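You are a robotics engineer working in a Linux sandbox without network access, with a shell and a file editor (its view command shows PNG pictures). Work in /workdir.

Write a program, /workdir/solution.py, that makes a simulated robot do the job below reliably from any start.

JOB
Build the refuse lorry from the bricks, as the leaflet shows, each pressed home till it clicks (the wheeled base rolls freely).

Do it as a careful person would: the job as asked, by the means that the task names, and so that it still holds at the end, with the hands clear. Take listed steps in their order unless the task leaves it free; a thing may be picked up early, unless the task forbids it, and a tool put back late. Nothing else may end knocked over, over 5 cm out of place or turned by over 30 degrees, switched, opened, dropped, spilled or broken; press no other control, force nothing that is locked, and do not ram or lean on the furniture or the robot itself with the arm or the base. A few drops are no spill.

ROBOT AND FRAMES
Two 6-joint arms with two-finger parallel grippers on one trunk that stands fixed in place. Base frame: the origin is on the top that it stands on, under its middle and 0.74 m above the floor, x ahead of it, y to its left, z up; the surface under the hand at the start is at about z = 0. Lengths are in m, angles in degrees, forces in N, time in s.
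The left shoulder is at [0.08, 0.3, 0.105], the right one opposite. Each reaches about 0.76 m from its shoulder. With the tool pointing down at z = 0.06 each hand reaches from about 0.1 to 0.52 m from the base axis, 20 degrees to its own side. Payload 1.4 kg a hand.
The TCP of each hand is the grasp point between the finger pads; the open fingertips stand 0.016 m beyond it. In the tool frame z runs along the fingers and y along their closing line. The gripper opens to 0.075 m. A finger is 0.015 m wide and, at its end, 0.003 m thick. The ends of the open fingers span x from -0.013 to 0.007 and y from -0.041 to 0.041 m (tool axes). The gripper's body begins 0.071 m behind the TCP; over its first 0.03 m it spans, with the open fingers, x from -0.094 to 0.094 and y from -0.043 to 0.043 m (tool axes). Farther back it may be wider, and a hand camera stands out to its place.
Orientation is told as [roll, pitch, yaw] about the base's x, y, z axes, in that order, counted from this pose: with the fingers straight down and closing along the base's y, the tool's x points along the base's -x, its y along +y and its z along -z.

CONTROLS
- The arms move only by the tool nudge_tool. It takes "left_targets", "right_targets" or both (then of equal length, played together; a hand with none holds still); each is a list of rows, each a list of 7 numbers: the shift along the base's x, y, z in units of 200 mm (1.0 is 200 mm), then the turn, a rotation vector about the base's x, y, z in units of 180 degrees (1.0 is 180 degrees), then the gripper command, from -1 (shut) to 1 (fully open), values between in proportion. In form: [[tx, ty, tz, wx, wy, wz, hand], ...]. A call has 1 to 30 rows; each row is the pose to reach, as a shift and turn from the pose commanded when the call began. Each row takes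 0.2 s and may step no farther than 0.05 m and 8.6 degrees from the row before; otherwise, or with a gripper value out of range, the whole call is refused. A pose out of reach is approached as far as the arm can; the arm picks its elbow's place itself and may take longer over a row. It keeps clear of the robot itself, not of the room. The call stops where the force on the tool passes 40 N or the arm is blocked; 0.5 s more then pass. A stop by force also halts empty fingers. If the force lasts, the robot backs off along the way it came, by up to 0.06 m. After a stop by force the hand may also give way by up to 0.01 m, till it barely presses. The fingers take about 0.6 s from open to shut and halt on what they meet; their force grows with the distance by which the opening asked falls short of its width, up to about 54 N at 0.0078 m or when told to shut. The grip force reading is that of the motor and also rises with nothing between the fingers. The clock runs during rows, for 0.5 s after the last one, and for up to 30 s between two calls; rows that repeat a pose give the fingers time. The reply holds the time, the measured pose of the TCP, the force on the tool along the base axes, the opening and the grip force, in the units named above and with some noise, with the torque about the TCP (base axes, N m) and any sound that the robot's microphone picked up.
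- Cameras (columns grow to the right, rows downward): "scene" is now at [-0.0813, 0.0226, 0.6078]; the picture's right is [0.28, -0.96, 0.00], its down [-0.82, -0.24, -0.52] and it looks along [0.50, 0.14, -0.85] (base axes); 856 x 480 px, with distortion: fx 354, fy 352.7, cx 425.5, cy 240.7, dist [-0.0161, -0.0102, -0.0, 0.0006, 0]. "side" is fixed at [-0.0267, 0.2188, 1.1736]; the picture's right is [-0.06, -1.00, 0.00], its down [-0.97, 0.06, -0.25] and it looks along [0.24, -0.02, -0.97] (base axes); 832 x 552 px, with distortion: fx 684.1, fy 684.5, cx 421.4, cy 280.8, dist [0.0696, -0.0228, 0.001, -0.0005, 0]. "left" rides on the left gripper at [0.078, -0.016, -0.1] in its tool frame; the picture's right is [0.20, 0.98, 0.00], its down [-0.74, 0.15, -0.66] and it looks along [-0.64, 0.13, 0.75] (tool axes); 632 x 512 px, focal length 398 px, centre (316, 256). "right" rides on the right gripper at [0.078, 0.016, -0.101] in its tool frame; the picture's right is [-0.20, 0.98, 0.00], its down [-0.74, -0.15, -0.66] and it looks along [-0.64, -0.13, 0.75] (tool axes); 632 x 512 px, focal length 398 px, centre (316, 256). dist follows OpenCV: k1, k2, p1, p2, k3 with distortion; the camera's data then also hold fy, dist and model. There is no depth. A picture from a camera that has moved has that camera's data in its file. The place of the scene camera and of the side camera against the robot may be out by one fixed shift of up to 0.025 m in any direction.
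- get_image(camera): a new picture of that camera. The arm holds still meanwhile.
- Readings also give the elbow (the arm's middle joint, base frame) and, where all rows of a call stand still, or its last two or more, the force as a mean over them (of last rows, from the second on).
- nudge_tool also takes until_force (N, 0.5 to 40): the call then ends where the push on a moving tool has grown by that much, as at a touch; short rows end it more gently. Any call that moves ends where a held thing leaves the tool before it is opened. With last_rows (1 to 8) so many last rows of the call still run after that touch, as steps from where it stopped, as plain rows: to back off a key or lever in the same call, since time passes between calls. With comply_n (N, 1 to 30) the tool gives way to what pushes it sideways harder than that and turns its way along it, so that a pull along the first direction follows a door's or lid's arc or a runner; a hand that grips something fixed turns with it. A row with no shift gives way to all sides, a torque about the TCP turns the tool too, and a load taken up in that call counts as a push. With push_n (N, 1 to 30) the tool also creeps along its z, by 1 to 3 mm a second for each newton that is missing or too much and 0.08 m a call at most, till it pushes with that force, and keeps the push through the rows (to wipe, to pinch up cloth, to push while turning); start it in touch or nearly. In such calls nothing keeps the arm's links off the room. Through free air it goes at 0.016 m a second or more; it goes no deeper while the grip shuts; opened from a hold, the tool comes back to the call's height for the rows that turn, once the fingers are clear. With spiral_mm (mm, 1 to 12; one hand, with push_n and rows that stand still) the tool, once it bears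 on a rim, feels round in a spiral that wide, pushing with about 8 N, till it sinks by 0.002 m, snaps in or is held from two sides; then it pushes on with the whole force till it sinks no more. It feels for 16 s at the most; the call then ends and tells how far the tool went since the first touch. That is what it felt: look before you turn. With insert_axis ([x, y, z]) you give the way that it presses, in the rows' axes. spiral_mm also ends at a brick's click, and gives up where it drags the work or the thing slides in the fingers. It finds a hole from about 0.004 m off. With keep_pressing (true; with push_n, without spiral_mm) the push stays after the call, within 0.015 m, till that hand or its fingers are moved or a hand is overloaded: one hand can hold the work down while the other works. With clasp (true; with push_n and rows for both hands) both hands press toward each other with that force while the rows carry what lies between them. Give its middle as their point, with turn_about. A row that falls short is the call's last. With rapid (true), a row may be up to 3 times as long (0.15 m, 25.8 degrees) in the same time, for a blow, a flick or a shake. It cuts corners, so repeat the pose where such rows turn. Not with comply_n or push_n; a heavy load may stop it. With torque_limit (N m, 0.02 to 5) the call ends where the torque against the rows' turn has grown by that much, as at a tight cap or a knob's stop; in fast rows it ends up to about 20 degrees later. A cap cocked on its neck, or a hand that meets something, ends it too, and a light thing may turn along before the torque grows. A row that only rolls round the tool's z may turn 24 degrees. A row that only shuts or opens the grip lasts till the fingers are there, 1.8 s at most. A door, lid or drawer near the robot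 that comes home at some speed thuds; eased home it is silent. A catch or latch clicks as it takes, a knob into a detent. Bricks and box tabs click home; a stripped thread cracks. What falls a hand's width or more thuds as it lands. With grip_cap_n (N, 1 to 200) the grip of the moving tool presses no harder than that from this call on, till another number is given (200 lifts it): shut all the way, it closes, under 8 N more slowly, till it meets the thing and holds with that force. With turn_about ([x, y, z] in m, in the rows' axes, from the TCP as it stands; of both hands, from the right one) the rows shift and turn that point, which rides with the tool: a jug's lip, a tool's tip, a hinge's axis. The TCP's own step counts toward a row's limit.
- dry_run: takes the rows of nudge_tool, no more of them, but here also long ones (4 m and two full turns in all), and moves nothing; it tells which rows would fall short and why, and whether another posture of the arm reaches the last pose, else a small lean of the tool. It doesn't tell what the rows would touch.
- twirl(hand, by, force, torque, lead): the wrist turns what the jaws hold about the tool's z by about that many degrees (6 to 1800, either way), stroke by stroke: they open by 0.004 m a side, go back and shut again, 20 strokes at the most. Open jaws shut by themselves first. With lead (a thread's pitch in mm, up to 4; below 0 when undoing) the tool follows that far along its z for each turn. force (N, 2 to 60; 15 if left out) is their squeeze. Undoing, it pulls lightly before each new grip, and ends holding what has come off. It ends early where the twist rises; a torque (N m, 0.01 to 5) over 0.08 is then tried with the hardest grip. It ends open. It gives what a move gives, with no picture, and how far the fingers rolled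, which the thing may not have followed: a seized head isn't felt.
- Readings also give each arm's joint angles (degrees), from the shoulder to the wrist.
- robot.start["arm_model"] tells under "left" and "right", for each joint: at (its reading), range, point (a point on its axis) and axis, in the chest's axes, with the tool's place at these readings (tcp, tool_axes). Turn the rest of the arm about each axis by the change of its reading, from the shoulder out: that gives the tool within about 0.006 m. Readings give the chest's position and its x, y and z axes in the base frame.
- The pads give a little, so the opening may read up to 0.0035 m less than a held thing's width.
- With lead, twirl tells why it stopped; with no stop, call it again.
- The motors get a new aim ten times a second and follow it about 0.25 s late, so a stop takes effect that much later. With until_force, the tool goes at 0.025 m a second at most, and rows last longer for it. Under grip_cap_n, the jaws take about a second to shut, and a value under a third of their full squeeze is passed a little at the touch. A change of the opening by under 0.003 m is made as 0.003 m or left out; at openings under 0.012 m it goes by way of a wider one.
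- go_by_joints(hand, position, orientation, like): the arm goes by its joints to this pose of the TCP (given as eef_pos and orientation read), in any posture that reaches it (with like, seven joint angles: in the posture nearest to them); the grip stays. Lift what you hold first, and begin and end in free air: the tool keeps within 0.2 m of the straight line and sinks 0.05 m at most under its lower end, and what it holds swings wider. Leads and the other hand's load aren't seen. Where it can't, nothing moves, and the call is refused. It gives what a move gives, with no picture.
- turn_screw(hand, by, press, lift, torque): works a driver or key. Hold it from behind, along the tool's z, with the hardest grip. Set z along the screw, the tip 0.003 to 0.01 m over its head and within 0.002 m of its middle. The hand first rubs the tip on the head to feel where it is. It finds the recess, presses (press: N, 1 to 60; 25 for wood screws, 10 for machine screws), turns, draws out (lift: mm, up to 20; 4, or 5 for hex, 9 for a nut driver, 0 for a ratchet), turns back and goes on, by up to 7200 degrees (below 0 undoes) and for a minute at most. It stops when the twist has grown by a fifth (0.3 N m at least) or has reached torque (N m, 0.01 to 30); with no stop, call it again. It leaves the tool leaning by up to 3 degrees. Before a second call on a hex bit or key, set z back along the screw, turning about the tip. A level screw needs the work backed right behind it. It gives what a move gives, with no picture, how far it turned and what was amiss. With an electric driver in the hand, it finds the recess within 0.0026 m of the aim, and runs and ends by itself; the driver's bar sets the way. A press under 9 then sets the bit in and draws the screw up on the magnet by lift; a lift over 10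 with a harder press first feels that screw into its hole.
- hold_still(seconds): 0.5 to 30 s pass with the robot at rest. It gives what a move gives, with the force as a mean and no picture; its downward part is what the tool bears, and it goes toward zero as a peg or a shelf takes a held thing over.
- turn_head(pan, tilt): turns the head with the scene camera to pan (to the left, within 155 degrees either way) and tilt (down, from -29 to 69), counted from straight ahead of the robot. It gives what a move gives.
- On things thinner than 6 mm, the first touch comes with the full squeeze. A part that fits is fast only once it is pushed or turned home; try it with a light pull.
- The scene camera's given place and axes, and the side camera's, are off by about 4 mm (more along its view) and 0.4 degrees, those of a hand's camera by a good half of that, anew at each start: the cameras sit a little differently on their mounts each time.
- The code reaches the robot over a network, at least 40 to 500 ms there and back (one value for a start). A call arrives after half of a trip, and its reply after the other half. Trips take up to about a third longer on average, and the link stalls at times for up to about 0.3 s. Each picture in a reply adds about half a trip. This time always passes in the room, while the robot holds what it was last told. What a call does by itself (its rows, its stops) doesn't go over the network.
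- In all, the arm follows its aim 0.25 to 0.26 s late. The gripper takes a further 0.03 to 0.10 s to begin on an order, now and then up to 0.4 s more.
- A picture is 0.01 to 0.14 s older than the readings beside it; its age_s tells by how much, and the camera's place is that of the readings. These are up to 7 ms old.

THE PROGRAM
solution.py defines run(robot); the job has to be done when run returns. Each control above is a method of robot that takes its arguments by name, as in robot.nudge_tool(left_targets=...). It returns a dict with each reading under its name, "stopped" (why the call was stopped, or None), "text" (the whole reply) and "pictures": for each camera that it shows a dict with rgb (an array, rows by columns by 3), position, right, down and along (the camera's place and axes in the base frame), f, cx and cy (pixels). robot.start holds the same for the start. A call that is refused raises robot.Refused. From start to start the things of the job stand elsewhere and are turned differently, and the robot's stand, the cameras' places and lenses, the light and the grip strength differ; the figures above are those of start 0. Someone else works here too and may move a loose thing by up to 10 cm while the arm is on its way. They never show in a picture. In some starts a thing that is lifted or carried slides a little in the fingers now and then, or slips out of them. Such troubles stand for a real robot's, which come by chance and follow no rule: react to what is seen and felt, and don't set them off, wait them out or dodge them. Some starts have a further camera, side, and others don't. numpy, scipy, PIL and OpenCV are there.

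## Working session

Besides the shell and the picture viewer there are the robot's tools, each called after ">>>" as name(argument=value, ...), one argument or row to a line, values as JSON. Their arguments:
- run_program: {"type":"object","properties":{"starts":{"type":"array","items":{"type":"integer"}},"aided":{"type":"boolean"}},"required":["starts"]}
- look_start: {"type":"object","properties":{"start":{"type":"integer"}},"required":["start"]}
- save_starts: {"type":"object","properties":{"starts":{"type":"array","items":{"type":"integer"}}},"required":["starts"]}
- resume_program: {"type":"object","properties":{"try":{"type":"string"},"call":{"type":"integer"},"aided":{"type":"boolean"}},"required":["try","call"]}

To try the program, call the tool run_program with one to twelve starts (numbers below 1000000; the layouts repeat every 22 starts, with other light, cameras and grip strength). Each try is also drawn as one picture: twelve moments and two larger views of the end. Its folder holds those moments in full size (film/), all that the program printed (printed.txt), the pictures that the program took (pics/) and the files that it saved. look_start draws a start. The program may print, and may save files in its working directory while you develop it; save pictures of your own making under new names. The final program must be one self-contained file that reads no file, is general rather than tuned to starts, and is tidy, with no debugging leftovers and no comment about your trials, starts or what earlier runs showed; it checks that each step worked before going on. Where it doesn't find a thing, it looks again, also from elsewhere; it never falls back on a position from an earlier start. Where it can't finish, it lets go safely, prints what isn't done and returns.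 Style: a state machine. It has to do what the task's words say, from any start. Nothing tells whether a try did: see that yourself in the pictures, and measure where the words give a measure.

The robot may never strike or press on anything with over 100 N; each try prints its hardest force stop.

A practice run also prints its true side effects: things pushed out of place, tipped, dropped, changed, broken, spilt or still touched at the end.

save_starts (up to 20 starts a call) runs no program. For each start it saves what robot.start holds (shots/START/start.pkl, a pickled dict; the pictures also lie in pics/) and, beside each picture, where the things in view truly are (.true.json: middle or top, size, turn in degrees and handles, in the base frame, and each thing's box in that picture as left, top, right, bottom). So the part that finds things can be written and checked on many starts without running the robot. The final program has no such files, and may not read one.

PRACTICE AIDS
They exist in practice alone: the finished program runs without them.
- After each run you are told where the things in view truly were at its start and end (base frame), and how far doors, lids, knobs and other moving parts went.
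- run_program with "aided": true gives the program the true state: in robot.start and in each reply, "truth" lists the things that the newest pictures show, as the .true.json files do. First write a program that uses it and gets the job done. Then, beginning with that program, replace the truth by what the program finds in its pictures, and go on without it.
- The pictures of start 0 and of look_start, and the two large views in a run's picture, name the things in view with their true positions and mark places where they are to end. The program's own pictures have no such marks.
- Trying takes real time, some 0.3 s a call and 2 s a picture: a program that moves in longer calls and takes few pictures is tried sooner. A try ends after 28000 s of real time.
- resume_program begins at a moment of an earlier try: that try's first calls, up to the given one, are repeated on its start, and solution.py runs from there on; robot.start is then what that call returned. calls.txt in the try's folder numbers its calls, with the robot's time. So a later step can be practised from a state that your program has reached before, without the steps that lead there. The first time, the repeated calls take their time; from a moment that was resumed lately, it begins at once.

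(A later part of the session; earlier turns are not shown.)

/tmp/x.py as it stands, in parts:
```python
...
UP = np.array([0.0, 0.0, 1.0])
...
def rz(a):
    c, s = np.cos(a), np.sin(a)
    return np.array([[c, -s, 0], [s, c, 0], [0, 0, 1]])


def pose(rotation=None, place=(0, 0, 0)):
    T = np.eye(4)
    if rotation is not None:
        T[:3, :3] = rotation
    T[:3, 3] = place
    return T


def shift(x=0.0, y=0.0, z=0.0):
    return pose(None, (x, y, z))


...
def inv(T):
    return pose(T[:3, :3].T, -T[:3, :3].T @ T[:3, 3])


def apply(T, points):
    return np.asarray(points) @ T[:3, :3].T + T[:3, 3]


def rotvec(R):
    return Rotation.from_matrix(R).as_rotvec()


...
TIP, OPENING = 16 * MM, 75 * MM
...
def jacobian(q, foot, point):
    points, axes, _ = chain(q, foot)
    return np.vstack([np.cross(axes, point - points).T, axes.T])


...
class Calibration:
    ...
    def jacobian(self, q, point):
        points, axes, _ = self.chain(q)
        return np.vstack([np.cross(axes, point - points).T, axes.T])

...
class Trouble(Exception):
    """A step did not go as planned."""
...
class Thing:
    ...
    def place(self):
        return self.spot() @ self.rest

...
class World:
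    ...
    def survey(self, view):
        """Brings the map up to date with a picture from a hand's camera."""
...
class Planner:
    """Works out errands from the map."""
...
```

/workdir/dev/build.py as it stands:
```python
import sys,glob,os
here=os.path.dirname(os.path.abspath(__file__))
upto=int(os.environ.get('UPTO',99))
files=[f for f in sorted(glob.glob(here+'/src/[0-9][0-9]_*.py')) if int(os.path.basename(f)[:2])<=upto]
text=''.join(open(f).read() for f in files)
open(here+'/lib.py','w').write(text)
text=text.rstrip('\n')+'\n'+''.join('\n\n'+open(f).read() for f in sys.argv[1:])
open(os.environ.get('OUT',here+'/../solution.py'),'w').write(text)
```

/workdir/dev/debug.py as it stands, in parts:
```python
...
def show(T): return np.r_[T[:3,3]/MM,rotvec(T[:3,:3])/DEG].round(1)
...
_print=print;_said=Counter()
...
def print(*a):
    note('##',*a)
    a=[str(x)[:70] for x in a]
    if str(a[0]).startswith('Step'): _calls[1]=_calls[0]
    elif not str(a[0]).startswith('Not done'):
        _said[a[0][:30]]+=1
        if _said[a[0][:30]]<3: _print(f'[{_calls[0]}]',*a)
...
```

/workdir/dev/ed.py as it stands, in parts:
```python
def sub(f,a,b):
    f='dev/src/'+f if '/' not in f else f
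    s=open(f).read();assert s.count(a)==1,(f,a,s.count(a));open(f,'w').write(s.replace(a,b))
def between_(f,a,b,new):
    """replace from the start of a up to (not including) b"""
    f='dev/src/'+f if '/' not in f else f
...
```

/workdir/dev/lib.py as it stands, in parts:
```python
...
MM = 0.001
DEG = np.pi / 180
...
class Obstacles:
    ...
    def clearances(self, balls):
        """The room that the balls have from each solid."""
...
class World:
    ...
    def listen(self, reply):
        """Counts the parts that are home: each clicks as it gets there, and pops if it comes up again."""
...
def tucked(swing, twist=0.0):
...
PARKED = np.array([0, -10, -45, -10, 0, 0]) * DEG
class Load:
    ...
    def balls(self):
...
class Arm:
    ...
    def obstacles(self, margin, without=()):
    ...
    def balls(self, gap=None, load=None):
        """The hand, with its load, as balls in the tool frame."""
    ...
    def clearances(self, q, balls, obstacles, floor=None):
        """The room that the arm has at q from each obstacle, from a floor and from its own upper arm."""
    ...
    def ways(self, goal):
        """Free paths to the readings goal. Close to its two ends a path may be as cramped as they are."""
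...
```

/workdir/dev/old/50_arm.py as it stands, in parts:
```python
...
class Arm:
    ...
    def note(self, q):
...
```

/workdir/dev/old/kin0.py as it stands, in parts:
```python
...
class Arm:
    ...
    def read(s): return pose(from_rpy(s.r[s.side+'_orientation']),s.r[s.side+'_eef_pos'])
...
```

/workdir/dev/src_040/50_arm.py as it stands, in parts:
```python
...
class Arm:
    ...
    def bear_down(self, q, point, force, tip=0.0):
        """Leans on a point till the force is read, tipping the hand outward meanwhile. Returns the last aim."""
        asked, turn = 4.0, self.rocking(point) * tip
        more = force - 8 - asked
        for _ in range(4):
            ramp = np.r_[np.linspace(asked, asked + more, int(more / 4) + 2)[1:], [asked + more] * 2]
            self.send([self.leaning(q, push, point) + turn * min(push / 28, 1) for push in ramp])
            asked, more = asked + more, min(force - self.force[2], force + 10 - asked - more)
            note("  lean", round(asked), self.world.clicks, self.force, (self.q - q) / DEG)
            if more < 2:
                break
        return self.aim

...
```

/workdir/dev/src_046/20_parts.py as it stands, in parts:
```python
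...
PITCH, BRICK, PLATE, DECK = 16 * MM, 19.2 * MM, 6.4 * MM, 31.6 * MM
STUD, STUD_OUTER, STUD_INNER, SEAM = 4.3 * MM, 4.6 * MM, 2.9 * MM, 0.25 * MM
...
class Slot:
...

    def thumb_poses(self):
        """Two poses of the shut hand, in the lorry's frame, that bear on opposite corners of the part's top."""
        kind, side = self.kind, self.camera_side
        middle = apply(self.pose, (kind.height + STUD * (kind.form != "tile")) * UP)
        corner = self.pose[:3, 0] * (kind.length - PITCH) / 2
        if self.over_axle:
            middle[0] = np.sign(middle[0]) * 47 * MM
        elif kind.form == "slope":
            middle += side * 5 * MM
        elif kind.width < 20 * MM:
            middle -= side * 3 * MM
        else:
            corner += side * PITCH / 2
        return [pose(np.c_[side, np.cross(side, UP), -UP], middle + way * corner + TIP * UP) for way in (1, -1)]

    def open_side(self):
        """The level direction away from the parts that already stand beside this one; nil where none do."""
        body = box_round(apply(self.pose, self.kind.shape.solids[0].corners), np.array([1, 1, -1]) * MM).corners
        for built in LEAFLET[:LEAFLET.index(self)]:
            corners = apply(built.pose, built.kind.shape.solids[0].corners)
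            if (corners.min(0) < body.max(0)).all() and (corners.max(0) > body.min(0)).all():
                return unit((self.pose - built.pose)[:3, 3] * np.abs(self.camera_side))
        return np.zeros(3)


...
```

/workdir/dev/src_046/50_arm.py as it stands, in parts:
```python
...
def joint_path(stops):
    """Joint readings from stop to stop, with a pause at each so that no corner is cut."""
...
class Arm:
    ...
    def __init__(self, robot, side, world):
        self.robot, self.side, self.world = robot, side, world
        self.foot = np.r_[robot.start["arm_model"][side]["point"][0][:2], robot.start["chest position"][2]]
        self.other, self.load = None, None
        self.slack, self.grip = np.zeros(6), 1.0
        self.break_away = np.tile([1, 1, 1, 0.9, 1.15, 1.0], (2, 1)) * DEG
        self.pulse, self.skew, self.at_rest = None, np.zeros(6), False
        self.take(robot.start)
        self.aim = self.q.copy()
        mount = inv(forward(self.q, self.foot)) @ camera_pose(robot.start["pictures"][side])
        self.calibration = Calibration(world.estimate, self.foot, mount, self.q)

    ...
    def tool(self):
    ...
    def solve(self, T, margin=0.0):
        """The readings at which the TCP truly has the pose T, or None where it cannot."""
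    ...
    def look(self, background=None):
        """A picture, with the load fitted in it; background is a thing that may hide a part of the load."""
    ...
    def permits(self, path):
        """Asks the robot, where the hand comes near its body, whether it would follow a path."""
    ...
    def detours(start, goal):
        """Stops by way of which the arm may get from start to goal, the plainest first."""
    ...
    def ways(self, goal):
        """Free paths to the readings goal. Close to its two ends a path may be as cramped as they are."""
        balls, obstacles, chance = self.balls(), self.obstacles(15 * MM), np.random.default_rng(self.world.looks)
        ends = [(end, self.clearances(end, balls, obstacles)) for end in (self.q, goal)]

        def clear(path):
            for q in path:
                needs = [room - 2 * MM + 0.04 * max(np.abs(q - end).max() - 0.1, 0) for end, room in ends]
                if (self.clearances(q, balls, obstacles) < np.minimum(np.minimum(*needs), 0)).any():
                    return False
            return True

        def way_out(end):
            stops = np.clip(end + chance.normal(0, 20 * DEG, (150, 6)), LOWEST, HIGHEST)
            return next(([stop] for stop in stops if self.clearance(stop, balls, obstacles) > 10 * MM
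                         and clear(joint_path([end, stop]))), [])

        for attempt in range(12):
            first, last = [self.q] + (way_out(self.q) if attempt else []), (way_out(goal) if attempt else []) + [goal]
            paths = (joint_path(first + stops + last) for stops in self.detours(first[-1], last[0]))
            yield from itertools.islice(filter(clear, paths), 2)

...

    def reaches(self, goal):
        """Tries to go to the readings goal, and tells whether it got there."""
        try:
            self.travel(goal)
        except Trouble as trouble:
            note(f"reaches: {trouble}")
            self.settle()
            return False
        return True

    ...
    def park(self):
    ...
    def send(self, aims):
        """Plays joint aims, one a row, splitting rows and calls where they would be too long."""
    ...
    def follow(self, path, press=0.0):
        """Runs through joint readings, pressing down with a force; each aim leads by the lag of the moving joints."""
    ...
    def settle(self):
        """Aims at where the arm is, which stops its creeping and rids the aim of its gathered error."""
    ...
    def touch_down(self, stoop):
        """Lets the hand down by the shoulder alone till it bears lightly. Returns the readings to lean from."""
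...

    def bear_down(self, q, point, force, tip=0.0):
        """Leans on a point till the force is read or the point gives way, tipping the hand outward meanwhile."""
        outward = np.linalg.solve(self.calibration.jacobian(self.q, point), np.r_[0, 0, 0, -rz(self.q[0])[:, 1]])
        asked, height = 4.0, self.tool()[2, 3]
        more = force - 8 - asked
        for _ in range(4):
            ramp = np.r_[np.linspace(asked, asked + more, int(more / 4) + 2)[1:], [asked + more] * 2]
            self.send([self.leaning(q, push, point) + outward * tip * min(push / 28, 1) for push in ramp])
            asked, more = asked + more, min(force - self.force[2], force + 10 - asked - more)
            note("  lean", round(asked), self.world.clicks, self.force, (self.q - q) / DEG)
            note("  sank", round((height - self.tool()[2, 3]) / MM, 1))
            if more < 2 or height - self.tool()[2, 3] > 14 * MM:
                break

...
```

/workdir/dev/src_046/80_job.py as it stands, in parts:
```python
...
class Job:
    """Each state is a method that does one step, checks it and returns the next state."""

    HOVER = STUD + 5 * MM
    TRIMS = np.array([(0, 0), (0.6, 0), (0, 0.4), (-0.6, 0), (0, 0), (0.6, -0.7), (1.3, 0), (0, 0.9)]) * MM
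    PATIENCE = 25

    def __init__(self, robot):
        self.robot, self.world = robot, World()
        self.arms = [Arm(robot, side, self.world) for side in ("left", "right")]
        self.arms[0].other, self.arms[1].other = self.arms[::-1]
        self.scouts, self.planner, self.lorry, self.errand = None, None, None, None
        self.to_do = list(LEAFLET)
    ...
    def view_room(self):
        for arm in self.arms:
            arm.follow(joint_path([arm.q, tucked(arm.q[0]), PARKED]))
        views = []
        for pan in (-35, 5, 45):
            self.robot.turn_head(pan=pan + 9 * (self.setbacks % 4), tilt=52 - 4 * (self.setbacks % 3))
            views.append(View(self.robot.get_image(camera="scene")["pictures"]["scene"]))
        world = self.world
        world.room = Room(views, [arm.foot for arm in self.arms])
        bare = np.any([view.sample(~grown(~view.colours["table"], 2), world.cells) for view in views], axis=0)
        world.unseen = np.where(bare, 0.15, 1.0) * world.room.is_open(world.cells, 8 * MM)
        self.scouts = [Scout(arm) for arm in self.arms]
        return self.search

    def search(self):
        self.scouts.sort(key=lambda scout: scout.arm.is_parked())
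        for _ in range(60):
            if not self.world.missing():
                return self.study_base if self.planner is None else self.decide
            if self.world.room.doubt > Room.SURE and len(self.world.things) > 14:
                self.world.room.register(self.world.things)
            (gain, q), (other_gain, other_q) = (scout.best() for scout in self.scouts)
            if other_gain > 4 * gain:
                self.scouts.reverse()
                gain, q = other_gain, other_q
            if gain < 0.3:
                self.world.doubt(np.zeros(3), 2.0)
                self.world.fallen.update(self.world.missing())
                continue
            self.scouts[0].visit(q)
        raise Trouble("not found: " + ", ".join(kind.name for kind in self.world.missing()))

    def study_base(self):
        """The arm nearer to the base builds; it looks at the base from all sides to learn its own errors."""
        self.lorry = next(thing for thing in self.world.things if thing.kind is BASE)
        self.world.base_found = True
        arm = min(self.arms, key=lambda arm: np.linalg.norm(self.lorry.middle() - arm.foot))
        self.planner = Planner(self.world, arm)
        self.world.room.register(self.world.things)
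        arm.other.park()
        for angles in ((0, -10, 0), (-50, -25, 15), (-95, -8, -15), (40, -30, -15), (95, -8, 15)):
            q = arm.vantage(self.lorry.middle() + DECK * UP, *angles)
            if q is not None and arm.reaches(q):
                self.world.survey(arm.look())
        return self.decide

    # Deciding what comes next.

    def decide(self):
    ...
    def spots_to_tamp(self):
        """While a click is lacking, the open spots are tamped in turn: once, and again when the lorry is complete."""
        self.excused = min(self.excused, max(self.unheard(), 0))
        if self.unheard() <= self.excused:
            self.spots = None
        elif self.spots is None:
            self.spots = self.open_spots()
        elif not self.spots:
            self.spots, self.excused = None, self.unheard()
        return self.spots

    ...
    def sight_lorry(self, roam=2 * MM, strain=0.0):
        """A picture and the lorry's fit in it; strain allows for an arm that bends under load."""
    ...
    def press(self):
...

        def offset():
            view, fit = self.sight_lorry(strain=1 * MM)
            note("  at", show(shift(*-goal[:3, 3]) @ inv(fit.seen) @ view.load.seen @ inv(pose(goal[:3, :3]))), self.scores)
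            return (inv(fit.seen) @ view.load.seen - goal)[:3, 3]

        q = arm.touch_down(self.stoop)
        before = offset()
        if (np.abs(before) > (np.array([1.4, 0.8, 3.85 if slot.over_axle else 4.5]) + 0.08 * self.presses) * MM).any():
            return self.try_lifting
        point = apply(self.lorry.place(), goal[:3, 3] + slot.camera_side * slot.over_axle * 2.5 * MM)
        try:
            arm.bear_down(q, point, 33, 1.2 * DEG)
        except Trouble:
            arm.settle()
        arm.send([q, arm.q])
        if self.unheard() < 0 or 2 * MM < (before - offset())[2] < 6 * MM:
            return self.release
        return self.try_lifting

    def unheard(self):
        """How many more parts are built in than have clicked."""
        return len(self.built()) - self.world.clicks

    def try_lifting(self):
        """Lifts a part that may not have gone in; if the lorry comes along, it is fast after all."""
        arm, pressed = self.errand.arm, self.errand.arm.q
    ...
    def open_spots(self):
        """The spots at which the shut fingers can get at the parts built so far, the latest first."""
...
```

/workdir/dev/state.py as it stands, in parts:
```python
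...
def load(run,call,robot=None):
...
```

```bash
cd /workdir && python3 -c "
import json,glob
f=sorted(glob.glob('shots/0/pics/*.true.json'))[0];d=json.load(open(f));print(json.dumps(d)[:700])"; for s in 101 106 107; do echo == $s; grep -n "heard\|tamp \[\|## Step" runs/046_start$s/notes.txt | awk '/Step 6: the green 2x4/{f=1} f' | cut -c1-110 | grep -v "^.*Step" | head -14; done; cat dev/exp_blue.py | head -30; ls runs/046_start107/state_6*
```

```text
{"time_s": 0.0, "things": [{"name": "dark grey wheeled base", "centre": [0.351, 0.19, 0.018], "size": [0.128, 0.09, 0.036], "yaw": 114.0, "tilt": 0, "foot_top_z": [0.0, 0.036], "box": [0, 0, 276, 83]}, {"name": "green two-by-four brick", "centre": [0.255, 0.603, 0.012], "size": [0.064, 0.032, 0.023], "yaw": -91.0, "tilt": 0, "foot_top_z": [0.0, 0.023]}, {"name": "green two-by-four brick", "centre": [0.35, 0.018, 0.012], "size": [0.064, 0.032, 0.023], "yaw": -77.0, "tilt": 0, "foot_top_z": [0.0, 0.023]}, {"name": "black two-by-four building plate", "centre": [0.113, -0.093, 0.005], "size": [0.064, 0.032, 0.011], "yaw": 135.0, "tilt": 0, "foot_top_z": [0.0, 0.011]}, {"name": "black two-by-four
== 101
503:[606]   tamp [  8.  24. 116.] [-0.7  0.6 -6.8 -0.2 -0.  -0.1] (0.77, 0.64) 1
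513:[616]   tamp [ 24. -24. 116.] [ 1.  -0.8 -4.5  0.4  0.1  0. ] (0.8, 0.65) 1
523:[627]   tamp [-11. -24. 116.] [ 1.4  0.6 -4.  -0.5  0.1 -0.2] (0.87, 0.67) 1
531:[637]   tamp [-11.  24. 116.] [-1.2 -0.4 -4.9 -0.   0.5 -0.4] (0.79, 0.74) 1
541:[649]   tamp [47. 24. 78.] [-0.4  1.  -6.6 -0.4 -0.6 -0.1] (0.72, 0.48) 1
551:[659]   tamp [ 47. -24.  78.] [-1.   0.2 -6.5  0.2 -0.1  0.3] (0.83, 0.6) 1
561:[671]   tamp [-47.  24.  58.] [-0.4 -1.4 -7.1  0.6 -0.2 -0.1] (0.81, 0.47) 1
571:[682]   tamp [-47. -24.  58.] [-0.2 -1.3 -6.   0.6 -0.   0. ] (0.84, 0.44) 1
603:[713]    nudge_tool ['heard: click']
652:[768]    nudge_tool ['heard: click']
697:[812]   tamp [ 47.  24. 116.] [-0.2 -0.9 -6.6  0.4  0.  -0.1] (0.75, 0.57) 2
707:[822]   tamp [ 47. -24. 116.] [-1.2  0.2 -9.  -0.  -0.2 -0.1] (0.79, 0.65) 2
708:[823]    nudge_tool ['heard: click']
736:[853]    nudge_tool ['heard: click']
== 106
531:[655]   tamp [  8.  24. 116.] [-0.4  0.4 -5.9  0.1 -0.7 -0.3] (0.79, 0.71) 1
539:[664]   tamp [ 24. -24. 116.] [-0.4  0.6 -5.2 -0.   0.1  0. ] (0.78, 0.73) 1
540:[666]    nudge_tool ['heard: pop']
548:[675]   tamp [-11. -24. 116.] [ 0.7  0.5 -6.3 -0.5 -0.5  0.8] (0.84, 0.69) 2
556:[686]   tamp [-11.  24. 116.] [ 0.2 -0.5 -5.1 -0.1 -0.1  0.1] (0.79, 0.77) 2
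566:[698]   tamp [47. 24. 78.] [ 0.2  1.3 -6.6 -0.2 -0.7 -0.5] (0.77, 0.47) 2
574:[707]   tamp [ 47. -24.  78.] [-0.9 -0.1 -5.   0.4 -0.2  0.1] (0.81, 0.54) 2
584:[719]   tamp [-47.  24.  58.] [-0.6 -0.8 -6.9  0.2 -0.5  0.2] (0.77, 0.53) 2
594:[731]   tamp [-47. -24.  58.] [ 0.1 -0.6 -6.  -0.1 -0.   0.2] (0.8, 0.42) 2
620:[757]    nudge_tool ['heard: click']
652:[789]    nudge_tool ['heard: click']
690:[836]    nudge_tool ['heard: click']
729:[877]    nudge_tool ['heard: click']
735:[881]    nudge_tool ['heard: click']
== 107
514:[647]   tamp [  8.  24. 116.] [ 1.  -0.6 -6.2  0.1 -0.3 -0.3] (0.75, 0.78) 1
524:[657]   tamp [ 24. -24. 116.] [ 1.2 -0.4 -5.2  0.3  0.1  0.1] (0.84, 0.5) 1
525:[659]    nudge_tool ['heard: pop']
535:[668]   tamp [-11. -24. 116.] [ 0.3 -0.4 -6.3 -0.3  0.1 -0.5] (0.83, 0.77) 2
545:[679]   tamp [-11.  24. 116.] [ 0.3  0.4 -4.3 -0.1 -0.1  0. ] (0.87, 0.66) 2
553:[690]   tamp [47. 24. 78.] [ 0.5  0.1 -6.4 -0.1 -0.6 -0.2] (0.76, 0.55) 2
563:[701]   tamp [ 47. -24.  78.] [-0.1  0.9 -7.1 -0.2 -0.2 -0.2] (0.89, 0.49) 2
571:[712]   tamp [-47.  24.  58.] [ 0.4 -1.2 -7.3  0.6  0.1 -0.1] (0.8, 0.38) 2
581:[723]   tamp [-47. -24.  58.] [-0.1 -0.9 -6.5  0.3  0.2  0. ] (0.78, 0.47) 2
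632:[786]    nudge_tool ['heard: click']
674:[837]    nudge_tool ['heard: click']
723:[894]   tamp [ 47.  24. 116.] [-0.2 -0.9 -5.8  0.3 -0.1 -0.1] (0.72, 0.62) 3
731:[903]   tamp [ 47. -24. 116.] [ 0.9 -0.7 -5.   0.3  0.3  0.1] (0.78, 0.55) 3
732:[904]    nudge_tool ['heard: click']
import sys;sys.path.insert(0,'dev')
from replay import *
run='runs/028_start4';P=pics(run)
ims=[(255*(cv2.imread(P[n])[:,:,::-1]/255.)**0.7).astype(np.uint8) for n in sorted(P) if n in(698,699,701,725,806,809,812)]
sheet(ims,3,'dev/t2.png')
runs/046_start107/state_622.pkl
runs/046_start107/state_641.pkl
```

```bash
cd /workdir && python3 - <<'E'
import sys
sys.argv=['x','046']
exec(open('dev/presses.py').read().split("if __name__")[0])
np.set_printoptions(precision=2,suppress=True,linewidth=220)
groups={'length':(0,1,7,8),'cross':(2,3,4,5,6,9,10,14,15),'slim':(11,12,13),'small':(16,17,18,19)}
for g,ks in groups.items():
    R=[r for r in rows if r['k'] in ks and r['next']=='release']
    for lo,hi in((-3,-1.25),(-1.25,-1.05),(-1.05,-.85),(-.85,-.65),(-.65,-.45),(-.45,2)):
        S=[r for r in R if lo<=r['at'][0][3]<hi]
        print(g,lo,hi,len(S),'clicked',sum(r['click'] is not None for r in S),'first lean',sum(r['click']==0 for r in S))
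    U=np.array([r['at'][-1] for r in R if r['click'] is None])
    if len(U): print(' after, unclicked: mean',U.mean(0)[:5],'sd',U.std(0)[:5],'rx range',U[:,3].min(),U[:,3].max())
for r in rows:
    if r['next']!='release': print(r['run'],r['call'],r['k'],r['next'],np.array(r['at'][0]),len(r['at']))
E
```

```text
length -3 -1.25 4 clicked 0 first lean 0
length -1.25 -1.05 3 clicked 1 first lean 0
length -1.05 -0.85 12 clicked 7 first lean 0
length -0.85 -0.65 12 clicked 9 first lean 2
length -0.65 -0.45 12 clicked 12 first lean 4
length -0.45 2 5 clicked 5 first lean 1
 after, unclicked: mean [-0.03  0.13  0.1  -0.64 -0.04] sd [0.1  0.08 0.13 0.33 0.22] rx range -1.4 -0.0
cross -3 -1.25 11 clicked 5 first lean 3
cross -1.25 -1.05 12 clicked 1 first lean 0
cross -1.05 -0.85 31 clicked 15 first lean 0
cross -0.85 -0.65 17 clicked 13 first lean 6
cross -0.65 -0.45 24 clicked 19 first lean 13
cross -0.45 2 11 clicked 10 first lean 6
 after, unclicked: mean [ 0.11 -0.02  0.01 -0.49  0.08] sd [0.24 0.12 0.4  0.28 0.66] rx range -1.1 -0.0
slim -3 -1.25 6 clicked 3 first lean 0
slim -1.25 -1.05 4 clicked 4 first lean 0
slim -1.05 -0.85 7 clicked 6 first lean 4
slim -0.85 -0.65 7 clicked 7 first lean 7
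slim -0.65 -0.45 7 clicked 6 first lean 6
slim -0.45 2 4 clicked 4 first lean 4
 after, unclicked: mean [ 0.36  0.06 -0.28 -0.4   0.66] sd [0.14 0.08 0.27 0.28 0.67] rx range -0.8 -0.0
small -3 -1.25 10 clicked 7 first lean 1
small -1.25 -1.05 12 clicked 12 first lean 8
small -1.05 -0.85 6 clicked 6 first lean 6
small -0.85 -0.65 10 clicked 10 first lean 10
small -0.65 -0.45 5 clicked 5 first lean 4
small -0.45 2 1 clicked 1 first lean 0
 after, unclicked: mean [ 0.2  -0.03 -0.1  -1.1   0.6 ] sd [0.24 0.19 0.45 0.08 0.08] rx range -1.2 -1.0
046_start100 733 13 try_lifting [ 0.6  0.   4.1 -0.1  1.3 -0.1  0.8] 1
046_start100 744 13 try_lifting [ 0.8   0.2   4.   -0.    1.7  -0.1   0.79] 2
046_start100 974 18 try_lifting [-2.9   0.2   2.5  -1.6  -0.5   0.3   0.74] 1
046_start109 803 13 try_lifting [ 0.9 -0.2  3.9 -0.6  0.2 -0.   0.8] 1
046_start109 809 13 try_lifting [ 0.9  -0.3   4.   -0.6   0.4  -0.    0.78] 2
```

```bash
cd /workdir && for s in 105 107 110 106; do echo == $s; grep -B3 -A0 "!!\|no free way\|no room" runs/046_start$s/notes.txt | grep -v "^--\|> decide\|> recover\|> descend" | sed "s/'t: [0-9.]*', //; s/\"[a-z]* joints allow[^\"]*\", //" | cut -c1-260 | head -24; done
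```

```text
== 105
[502] poised [ 0.3  1.8  2.5 -0.8  0.3 -0.4]
[503] trimmed [-0.6 -0.2  2.9 -0.4  0.1 -0.3]
[504] !! nudge_tool ["left hand out of reach, approached as far as the arm can: row 7 (row 7: the arm would meet the robot's body; short by 0.005 m and 0.0 degrees)", "left joints allow a turn about the tool's z of: [60.0, 0.0]"]
[509]   dry 8 ["left hand would fall short: row 8 (row 8: the arm would meet the robot's body; short by 0.009 m and 0.0 degrees; no clear posture reaches the last pose from here; it does with the tool turned by [1.0,"]
[510]   dry 12 ["left hand would fall short: row 12 (row 12: the arm would meet the robot's body; short by 0.008 m and 0.0 degrees; no clear posture reaches the last pose from here; it does with the tool turned by [1."]
[511]   dry 30 ["left hand would fall short: row 30 (row 30: the arm would meet the robot's body; short by 0.008 m and 0.0 degrees; no clear posture reaches the last pose from here; it does with the tool turned by [1."]
[511] ## reach: the left arm has no free way
== 107
[0] > view_room 0
[8] > search 2
[25] reaches: the right arm has no free way
[30] reaches: the right arm has no free way
[532]   dry 13 ["right hand would fall short: row 7, 8, 9, 10, 11, 12, 13 (row 7: the arm would meet the robot's body; short by 0.005 m and 1.0 degrees; no clear posture reaches the last pose from here; it does with t"]
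[533]   dry 17 ["right hand would fall short: row 11, 12, 13, 14, 15, 16, 17 (row 11: the arm would meet the robot's body; short by 0.004 m and 1.0 degrees; no clear posture reaches the last pose from here; it does wi"]
[534]   dry 30 ["right hand would fall short: row 25, 26, 27, 28, 29, 30 (row 25: the arm would meet the robot's body; short by 0.004 m and 1.0 degrees; no clear posture reaches the last pose from here; it does with t"]
[534] ## reach: the right arm has no free way
[537] > reach 44 right green sloped brick [   0.15   -0.26 -108.63] tilt 16 w 0.064 to [   0.37   -0.38 -163.6 ]
[539] !! nudge_tool ["right hand out of reach, approached as far as the arm can: row 12 (row 12: the arm would meet the robot's body; short by 0.003 m and 1.0 degrees)", "right joints allow a turn about the tool's z of: [0.0, -30.0]"]
[911]   dry 30 ["left hand would fall short: row 30 (row 30: the arm would meet the robot's body; short by 0.005 m and 0.0 degrees; no clear posture reaches the last pose from here; it does with the tool turned by [13"]
[912]   dry 30 ["left hand would fall short: row 30 (row 30: the arm would meet the robot's body; short by 0.003 m and 0.0 degrees; no clear posture reaches the last pose from here; it does with the tool turned by [13"]
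[913]   dry 30 ["left hand would fall short: row 30 (row 30: the arm would meet the robot's body; short by 0.003 m and 0.0 degrees; no clear posture reaches the last pose from here; it does with the tool turned by [13"]
[913] ## reach: the left arm has no free way
[917]   dry 29 ["left hand would fall short: row 21, 22, 23, 24, 25, 26, 27, 28, 29 (row 21: the arm would meet the robot's body; short by 0.023 m and 5.0 degrees; no clear posture reaches the last pose from here; it "]
[918]   dry 30 ["left hand would fall short: row 24, 25, 26, 27, 28, 29, 30 (row 24: the arm would meet the robot's body; short by 0.022 m and 11.0 degrees; no clear posture reaches the last pose from here; it does wi"]
[919]   dry 30 ["left hand would fall short: row 23, 24, 25, 26, 27, 28, 29, 30 (row 23: the arm would meet the robot's body; short by 0.025 m and 6.0 degrees; no clear posture reaches the last pose from here; it does"]
[919] ## reach: the left arm has no free way
[922] > reach 60 left grey tile [ 0.07  0.11 62.02] tilt 24 w 0.064 to [  0.18   0.03 143.07]
[928] !! nudge_tool ["left hand out of reach, approached as far as the arm can: row 6 (row 6: the arm would meet the robot's body; short by 0.008 m and 0.0 degrees)", "left joints allow a turn about the tool's z of: [0.0, -40.0]"]
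[940] > grip 62
[943] held 0.063 0.77 [ 0.2 -3.   1.9 -4.7 -0.3  0.5]
[943] > put_down 62
[943] ## put_down: there is no room for the grey tile
== 110
[438] poised [-2.5  1.6  0.7 -0.3  0.1 -0.2]
[439] trimmed [-2.9  0.6  0.9 -0.  -0.  -0.4]
[440] !! nudge_tool ["left hand out of reach, approached as far as the arm can: row 5 (row 5: the arm would meet the robot's body; short by 0.006 m and 0.0 degrees)", "left joints allow a turn about the tool's z of: [0.0, -30.0]"]
[445]   dry 9 ["left hand would fall short: row 8, 9 (row 8: the arm would meet the robot's body; short by 0.003 m and 0.0 degrees; no clear posture reaches the last pose from here; it does with the tool turned by [1"]
[446]   dry 13 ["left hand would fall short: row 13 (row 13: the arm would meet the robot's body; short by 0.014 m and 0.0 degrees; no clear posture reaches the last pose from here; it does with the tool turned by [13"]
[447]   dry 23 ["left hand would fall short: row 23 (row 23: the arm would meet the robot's body; short by 0.014 m and 0.0 degrees; no clear posture reaches the last pose from here; it does with the tool turned by [13"]
[447] ## reach: the left arm has no free way
[451]   dry 11 ["left hand would fall short: row 10, 11 (row 10: the arm would meet the robot's body; short by 0.014 m and 0.0 degrees; no clear posture reaches the last pose from here; it does with the tool turned by"]
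[452]   dry 15 ["left hand would fall short: row 14, 15 (row 14: the arm would meet the robot's body; short by 0.011 m and 0.0 degrees; no clear posture reaches the last pose from here; it does with the tool turned by"]
[453]   dry 23 ["left hand would fall short: row 22, 23 (row 22: the arm would meet the robot's body; short by 0.01 m and 0.0 degrees; no clear posture reaches the last pose from here; it does with the tool turned by "]
[453] ## reach: the left arm has no free way
[457]   dry 13 ["left hand would fall short: row 11, 12, 13 (row 11: the arm would meet the robot's body; short by 0.01 m and 0.0 degrees; no clear posture reaches the last pose from here; it does with the tool turned"]
[458]   dry 17 ["left hand would fall short: row 15, 16, 17 (row 15: the arm would meet the robot's body; short by 0.011 m and 0.0 degrees; no clear posture reaches the last pose from here; it does with the tool turne"]
[459]   dry 26 ["left hand would fall short: row 24, 25, 26 (row 24: the arm would meet the robot's body; short by 0.01 m and 0.0 degrees; no clear posture reaches the last pose from here; it does with the tool turned"]
[459] ## reach: the left arm has no free way
== 106
[0] > view_room 0
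[8] > search 2
[43] > study_base 11
[43] ## study_base: the right arm has no free way
[43] > prepare_site 13
[43] > reach 14 left orange 1x4 brick [ 0.37  0.13 68.36] tilt 0 w 0.064 to [ 0.18 -0.   20.97]
[43] ## reach: the right arm has no free way
```

```bash
cd /workdir && sed -n 1,22p runs/046_start106/notes.txt | cut -c1-200; cat dev/state.py; cat > /tmp/t1.py <<'E'
import sys;sys.path.insert(0,'dev')
from state import *
name,j=load('046_start106',43)
a=j.arms[1]
np.set_printoptions(precision=1,suppress=True,linewidth=200)
print(a.q/DEG,j.arms[0].q/DEG,j.world.wary,j.world.room.doubt)
for q in (a.q,PARKED,tucked(a.q[0]),tucked(0)):
    c=a.clearances(q,a.balls(),a.obstacles(15*MM))/MM
    print(q/DEG,c[c<15],np.where(c<15)[0],len(c))
print(len(list(itertools.islice(a.ways(PARKED),3))))
E
python3 /tmp/t1.py
```

```text
[0] > view_room 0
[8] > search 2
[43] > study_base 11
[43] ## study_base: the right arm has no free way
[43] > recover 13
[43] > search 13
[43] > decide 13
[43] > prepare_site 13
[43] > reach 14 left orange 1x4 brick [ 0.37  0.13 68.36] tilt 0 w 0.064 to [ 0.18 -0.   20.97]
[43] ## reach: the right arm has no free way
[43] > recover 14
[46] > decide 14
[46] > prepare_site 14
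[46] > reach 14 left orange 1x4 brick [ 0.37  0.13 68.36] tilt 0 w 0.064 to [ 0.18 -0.   20.97]
[51] > descend 15
[53] poised [ 0.7  0.7  1.4 -0.1 -0.   0. ]
[53] trimmed [ 0.7  0.7  1.4 -0.1 -0.   0. ]
[54] down [ 0.8 -0.4 -0.3 -0.2  0.   0.1] [0.4 0.4 1.2]
[54] > grip 15
[57] held 0.0626 0.8 [-0.  -0.4 -0.7  0.8  0.1 -0. ]
[57] > put_down 15
[60] put [ 1.2  1.3  0.1 -0.   0.2  0.1] [-0.1 -1.2  6.4]
"""load a saved Job state offline: from state import *; name,j=load('039_start35',637)"""
import sys,os,pickle,gzip;sys.path.insert(0,os.path.dirname(__file__))
import lib;from lib import *
np.set_printoptions(precision=2,suppress=True,linewidth=200)
lib.note=print
def show(T): return np.r_[T[:3,3]/MM,rotvec(T[:3,:3])/DEG].round(1)
lib.show=show
def load(run,call,robot=None):
    fixed=KINDS+LEAFLET+[k.shape for k in KINDS]
    class U(pickle.Unpickler):
        def persistent_load(s,p): return robot if p=='robot' else fixed[p]
        def find_class(s,m,n): return getattr(lib,n) if m in('lorry_mod','solution','__main__') else super().find_class(m,n)
    return U(gzip.open(f'/workdir/runs/{run}/state_{call}.pkl','rb')).load()
[123.5 -34.8  30.6  -7.2  -1.2 102.9] [  0.9  -9.1 -45.8  -9.8  -0.4  -0.2] 0.012 0.008
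[123.5 -34.8  30.6  -7.2  -1.2 102.9] [] [] 36
[  0. -10. -45. -10.   0.   0.] [] [] 36
[123.5 -15.    5.  -10.    0.    0. ] [-27.8 -29.1] [7 8] 36
[  0. -15.   5. -10.   0.   0.] [] [] 36
0
```

```bash
cd /workdir && cat > /tmp/e3.py <<'E'
import sys; sys.path.insert(0,'dev')
from ed import *
J='80_job.py'; A='50_arm.py'
sub(J,'[(0, 0), (0.6, 0), (0, 0.4), (-0.6, 0), (0, 0), (0.6, -0.7), (1.3, 0), (0, 0.9)]','[(0, 0), (0, 0.3), (0.6, 0), (-0.5, 0), (0, 0), (0.6, -0.6), (1.2, 0.3), (0, 0.8)]')
sub(J,'''        self.planner = Planner(self.world, arm)
        self.world.room.register''','''        self.world.room.register''')
sub(J,'''                self.world.survey(arm.look())
        return self.decide

    # Deciding''','''                self.world.survey(arm.look())
        self.planner = Planner(self.world, arm)
        return self.decide

    # Deciding''')
sub(J,'''in turn: once, and again when the lorry is complete."""''','''in turn: once, and twice more on the complete lorry."""''')
sub(J,'''            self.spots = self.open_spots()
''','''            self.spots = self.open_spots() * (1 if self.to_do else 2)
''')
between_(J,'''        def offset():''','''    def unheard(self):''','''        def offset():
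            view, fit = self.sight_lorry(strain=1 * MM)
            relative = inv(fit.seen) @ view.load.seen
            note("  at", show(shift(*-goal[:3, 3]) @ relative @ inv(pose(goal[:3, :3]))), self.scores)
            return (relative - goal)[:3, 3], rotvec(relative[:3, :3] @ goal[:3, :3].T)[0]

        q = arm.touch_down(self.stoop)
        before, tilt = offset()
        entered = np.array([1.4, 0.8, 3.8 if slot.over_axle else 4.5]) + 0.15 * max(self.presses - 4, 0)
        if (np.abs(before) > entered * MM).any():
            return self.try_lifting
        point = apply(self.lorry.place(), goal[:3, 3] + slot.camera_side * slot.over_axle * 2.5 * MM)
        try:
            arm.bear_down(q, point, 33, np.clip(1 * DEG - tilt, 1 * DEG, 2.6 * DEG) * slot.kind.length / (4 * PITCH))
            if self.unheard() >= 0:
                note("  rock")
                arm.send([arm.aim + arm.tipping(point) * 1 * DEG] * 5)
        except Trouble:
            arm.settle()
        arm.send([q, arm.q])
        if self.unheard() < 0 or 2 * MM < (before - offset()[0])[2] < 6 * MM:
            return self.release
        return self.try_lifting

''')
sub(J,'''        for arm in self.arms:
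            arm.park()
        return None
''','''        for arm in self.arms:
            arm.park()
        self.world.listen(self.robot.hold_still(seconds=10))
        return self.tamp if self.spots_to_tamp() else None
''')
sub(A,'''    def bear_down(''','''    def tipping(self, point):
        """The turns of the joints that tip the hand outward about a point, for each radian."""
        return np.linalg.solve(self.calibration.jacobian(self.q, point), np.r_[0, 0, 0, -rz(self.q[0])[:, 1]])

    def bear_down(''')
sub(A,'''        outward = np.linalg.solve(self.calibration.jacobian(self.q, point), np.r_[0, 0, 0, -rz(self.q[0])[:, 1]])
        asked, height = 4.0, self.tool()[2, 3]
''','''        asked, height, turn = 4.0, self.tool()[2, 3], self.tipping(point) * tip
''')
sub(A,'outward * tip * min(push / 28, 1)','turn * min(push / 28, 1)')
sub(A,'> 14 * MM:','> 18 * MM:')
sub(A,'''        self.slack, self.grip = np.zeros(6), 1.0
''','''        self.slack, self.grip = np.zeros(6), 1.0
        self.trail, self.chance = [], np.random.default_rng(0)
''')
sub(A,'''        """Free paths to the readings goal. Close to its two ends a path may be as cramped as they are."""
        balls, obstacles, chance = self.balls(), self.obstacles(15 * MM), np.random.default_rng(self.world.looks)
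''','''        """The stops of free paths to the readings goal. Close to its two ends a path may be as cramped as they are."""
        balls, obstacles = self.balls(), self.obstacles(15 * MM)
''')
sub(A,'''        def clear(path):
            for q in path:
''','''        def clear(stops):
            for q in joint_path(stops):
''')
sub(A,'np.clip(end + chance.normal','np.clip(end + self.chance.normal')
sub(A,'clear(joint_path([end, stop]))','clear([end, stop])')
between_(A,'''        for attempt in range(12):''','''    def reaches(''','''        for attempt in range(14):
            first = [self.q] + ([] if attempt == 0 else self.trail if attempt % 6 == 3 else way_out(self.q))
            last = (way_out(goal) if attempt else []) + [goal]
            yield from itertools.islice(filter(clear, (first + stops + last for stops in self.detours(first[-1], last[0]))), 2)

    def travel(self, goal, onward=()):
        """Goes to the readings goal through free air; onward is the way that is to follow from there."""
        for stops in itertools.islice(self.ways(goal), 3 if onward else 8):
            if self.permits(joint_path(stops) + list(onward)):
                self.trail = stops[-2::-1][:4]
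                return self.follow(joint_path(stops))
        raise Trouble(f"the {self.side} arm has no free way")

''')
between_('20_parts.py','''    def thumb_poses(self):''','''    def open_side(self):''','''    def thumb_poses(self):
        """Poses of the shut hand, in the lorry's frame, that bear on the part's rows of studs, the arm's side first."""
        kind, side = self.kind, self.camera_side
        middle = apply(self.pose, (kind.height + STUD * (kind.form != "tile")) * UP)
        if self.over_axle:
            middle[0] = np.sign(middle[0]) * 47 * MM
        elif kind.form == "slope":
            middle += side * 5 * MM
        elif kind.width < 20 * MM:
            middle -= side * 3 * MM
        rows = (-0.5, -1.5, 0.5, 1.5) if kind.length > 3 * PITCH else (-0.5, 0.5)
        points = [middle + np.abs(self.pose[:3, 0]) * row * PITCH for row in rows]
        points[0][1] += side[1] * PITCH / 2
        return [pose(np.c_[side, np.cross(side, UP), -UP], point + TIP * UP) for point in points]

''')
E
python3 /tmp/e3.py; grep "sank" runs/046_*/notes.txt | awk '{print $NF}' | sort -n | tail -5 | tr '\n' ' '; OUT=/tmp/x.py python3 dev/build.py; ls runs/046_start101/state_59* runs/046_start107/state_64* runs/046_start106/state_6*
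```

```text
13.9 14.0 14.0 14.3 14.5 runs/046_start101/state_599.pkl
runs/046_start106/state_628.pkl
runs/046_start106/state_648.pkl
runs/046_start107/state_641.pkl
```

```bash
cd /workdir && cat > /tmp/res.py <<'E'
RESUME=('046_start101',599)
_go0=_go
def _go(j,name):
    for a in j.arms: a.trail,a.chance=[],np.random.default_rng(0)
    j.reach=lambda:None
    _go0(j,name)
    _print(open('notes.txt').read()[-1500:])
E
python3 dev/build.py dev/debug.py /tmp/res.py
```

```text
(no output)
```

>>> resume_program(
  try="046_start101",
  call=599,
)

```text
start 101: the program ran to its end; ended at 989 s after 12 calls; force stops 0; side effects: none; picture: runs/047_start101/film.png
truly, at the start (base frame, m): dark grey wheeled base middle [0.326, 0.237, 0.018], turned -82.0 degrees; green two-by-four brick middle [0.091, 0.578, 0.012], turned 30.0 degrees; green two-by-four brick middle [0.206, 0.304, 0.012], turned 97.0 degrees; black two-by-four building plate middle [0.429, -0.018, 0.005], turned -152.0 degrees; black two-by-four building plate middle [0.377, -0.136, 0.005], turned -142.0 degrees; orange two-by-four brick middle [0.345, -0.236, 0.012], turned 171.0 degrees; white two-by-four building plate middle [0.591, 0.62, 0.005], turned 91.0 degrees; white two-by-four building plate middle [0.252, 0.397, 0.005], turned -13.0 degrees; green two-by-four brick middle [0.189, 0.588, 0.012], turned 152.0 degrees; green two-by-four brick middle [0.527, 0.536, 0.012], turned -42.0 degrees; green two-by-four sloped brick middle [0.136, 0.037, 0.012], turned 64.0 degrees; green two-by-four brick middle [0.219, 0.166, 0.012], turned 16.0 degrees; orange one-by-four brick middle [0.158, 0.455, 0.012], turned 51.0 degrees; orange one-by-four brick middle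 [0.299, 0.527, 0.012], turned 116.0 degrees; white one-by-four window frame middle [0.273, 0.618, 0.021], turned -174.0 degrees; grey two-by-four building tile middle [0.409, 0.477, 0.003], turned -6.0 degrees
truly, at the end (base frame, m): dark grey wheeled base middle [0.356, 0.252, 0.018], turned -101.0 degrees; green two-by-four brick middle [0.34, 0.255, 0.069], turned -101.0 degrees; green two-by-four brick middle [0.372, 0.249, 0.069], turned -101.0 degrees; black two-by-four building plate middle [0.365, 0.299, 0.037], turned -11.0 degrees; black two-by-four building plate middle [0.347, 0.205, 0.037], turned 169.0 degrees; orange two-by-four brick middle [0.347, 0.205, 0.05], turned 169.0 degrees; white two-by-four building plate middle [0.359, 0.268, 0.057], turned -11.0 degrees; white two-by-four building plate middle [0.353, 0.236, 0.057], turned 169.0 degrees; green two-by-four brick middle [0.372, 0.249, 0.044], turned 79.0 degrees; green two-by-four brick middle [0.353, 0.236, 0.089], turned 169.0 degrees; green two-by-four sloped brick middle [0.359, 0.268, 0.089], turned 79.0 degrees; green two-by-four brick middle [0.34, 0.255, 0.044], turned 79.0 degrees; orange one-by-four brick middle [0.158, 0.455, 0.012], turned 51.0 degrees; orange one-by-four brick middle [0.299, 0.527, 0.012], turned 116.0 degrees; white one-by-four window frame middle [0.273, 0.618, 0.021], turned -174.0 degrees; grey two-by-four building tile middle [0.409, 0.477, 0.003], turned -6.0 degrees
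placed 11 clicks 11 calls 611 cpu 1
[599] > inspect 1
[599] save failed AttributeError("Can't get local object '_go.<locals>.<lambda>'")
[601]   inspect 0.87 0.89 280 True
[601] ## Step 6: the green 2x4 brick is in its place.
[601] > decide 1
[601] > tamp 1
[605]   tamp [ 16.  -8. 116.] [-0.8 -0.6 -7.4  0.1 -0.2  0. ] (0.83, 0.67) 1
[607]    nudge_tool ['heard: click']
[607]   lean 24 11 [-0.2  0.1 23.6] [-0.23 -0.55  0.38 -0.17  0.28  0.01]
[607]   sank 3.8
[608]   lean 32 11 [-0.5  0.  27.7] [-0.17  0.13  0.74 -0.31  0.13 -0.09]
[608]   sank 8.4
[609]   lean 37 11 [-0.8 -0.5 32.6] [-0.16  0.22  0.71 -0.3   0.01  0.  ]
[609]   sank 8.8
[609]   tamped [-1.4 -1.7  9.1  3.4  0.5  0.2] 0
[611] > decide 1
[611] ## Not done: step 7, orange 1x4 brick.
[611] ## Not done: step 7, orange 1x4 brick.
[611] ## Not done: step 7, window frame.
[611] ## Not done: step 8, grey tile.
[611] ## Not done: step 8, orange plate.
[611] ## Not done: step 9, blue 2x2 brick.
[611] ## Not done: step 9, blue 2x2 brick.
[611] ## Not done: step 10, yellow tile.
[611] ## Not done: step 10, yellow round brick.
```

```bash
cd /workdir && python3 dev/build.py dev/debug.py && cp -r dev/src dev/src_048; cp /tmp/res.py dev/res.py
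```

```text
(no output)
```

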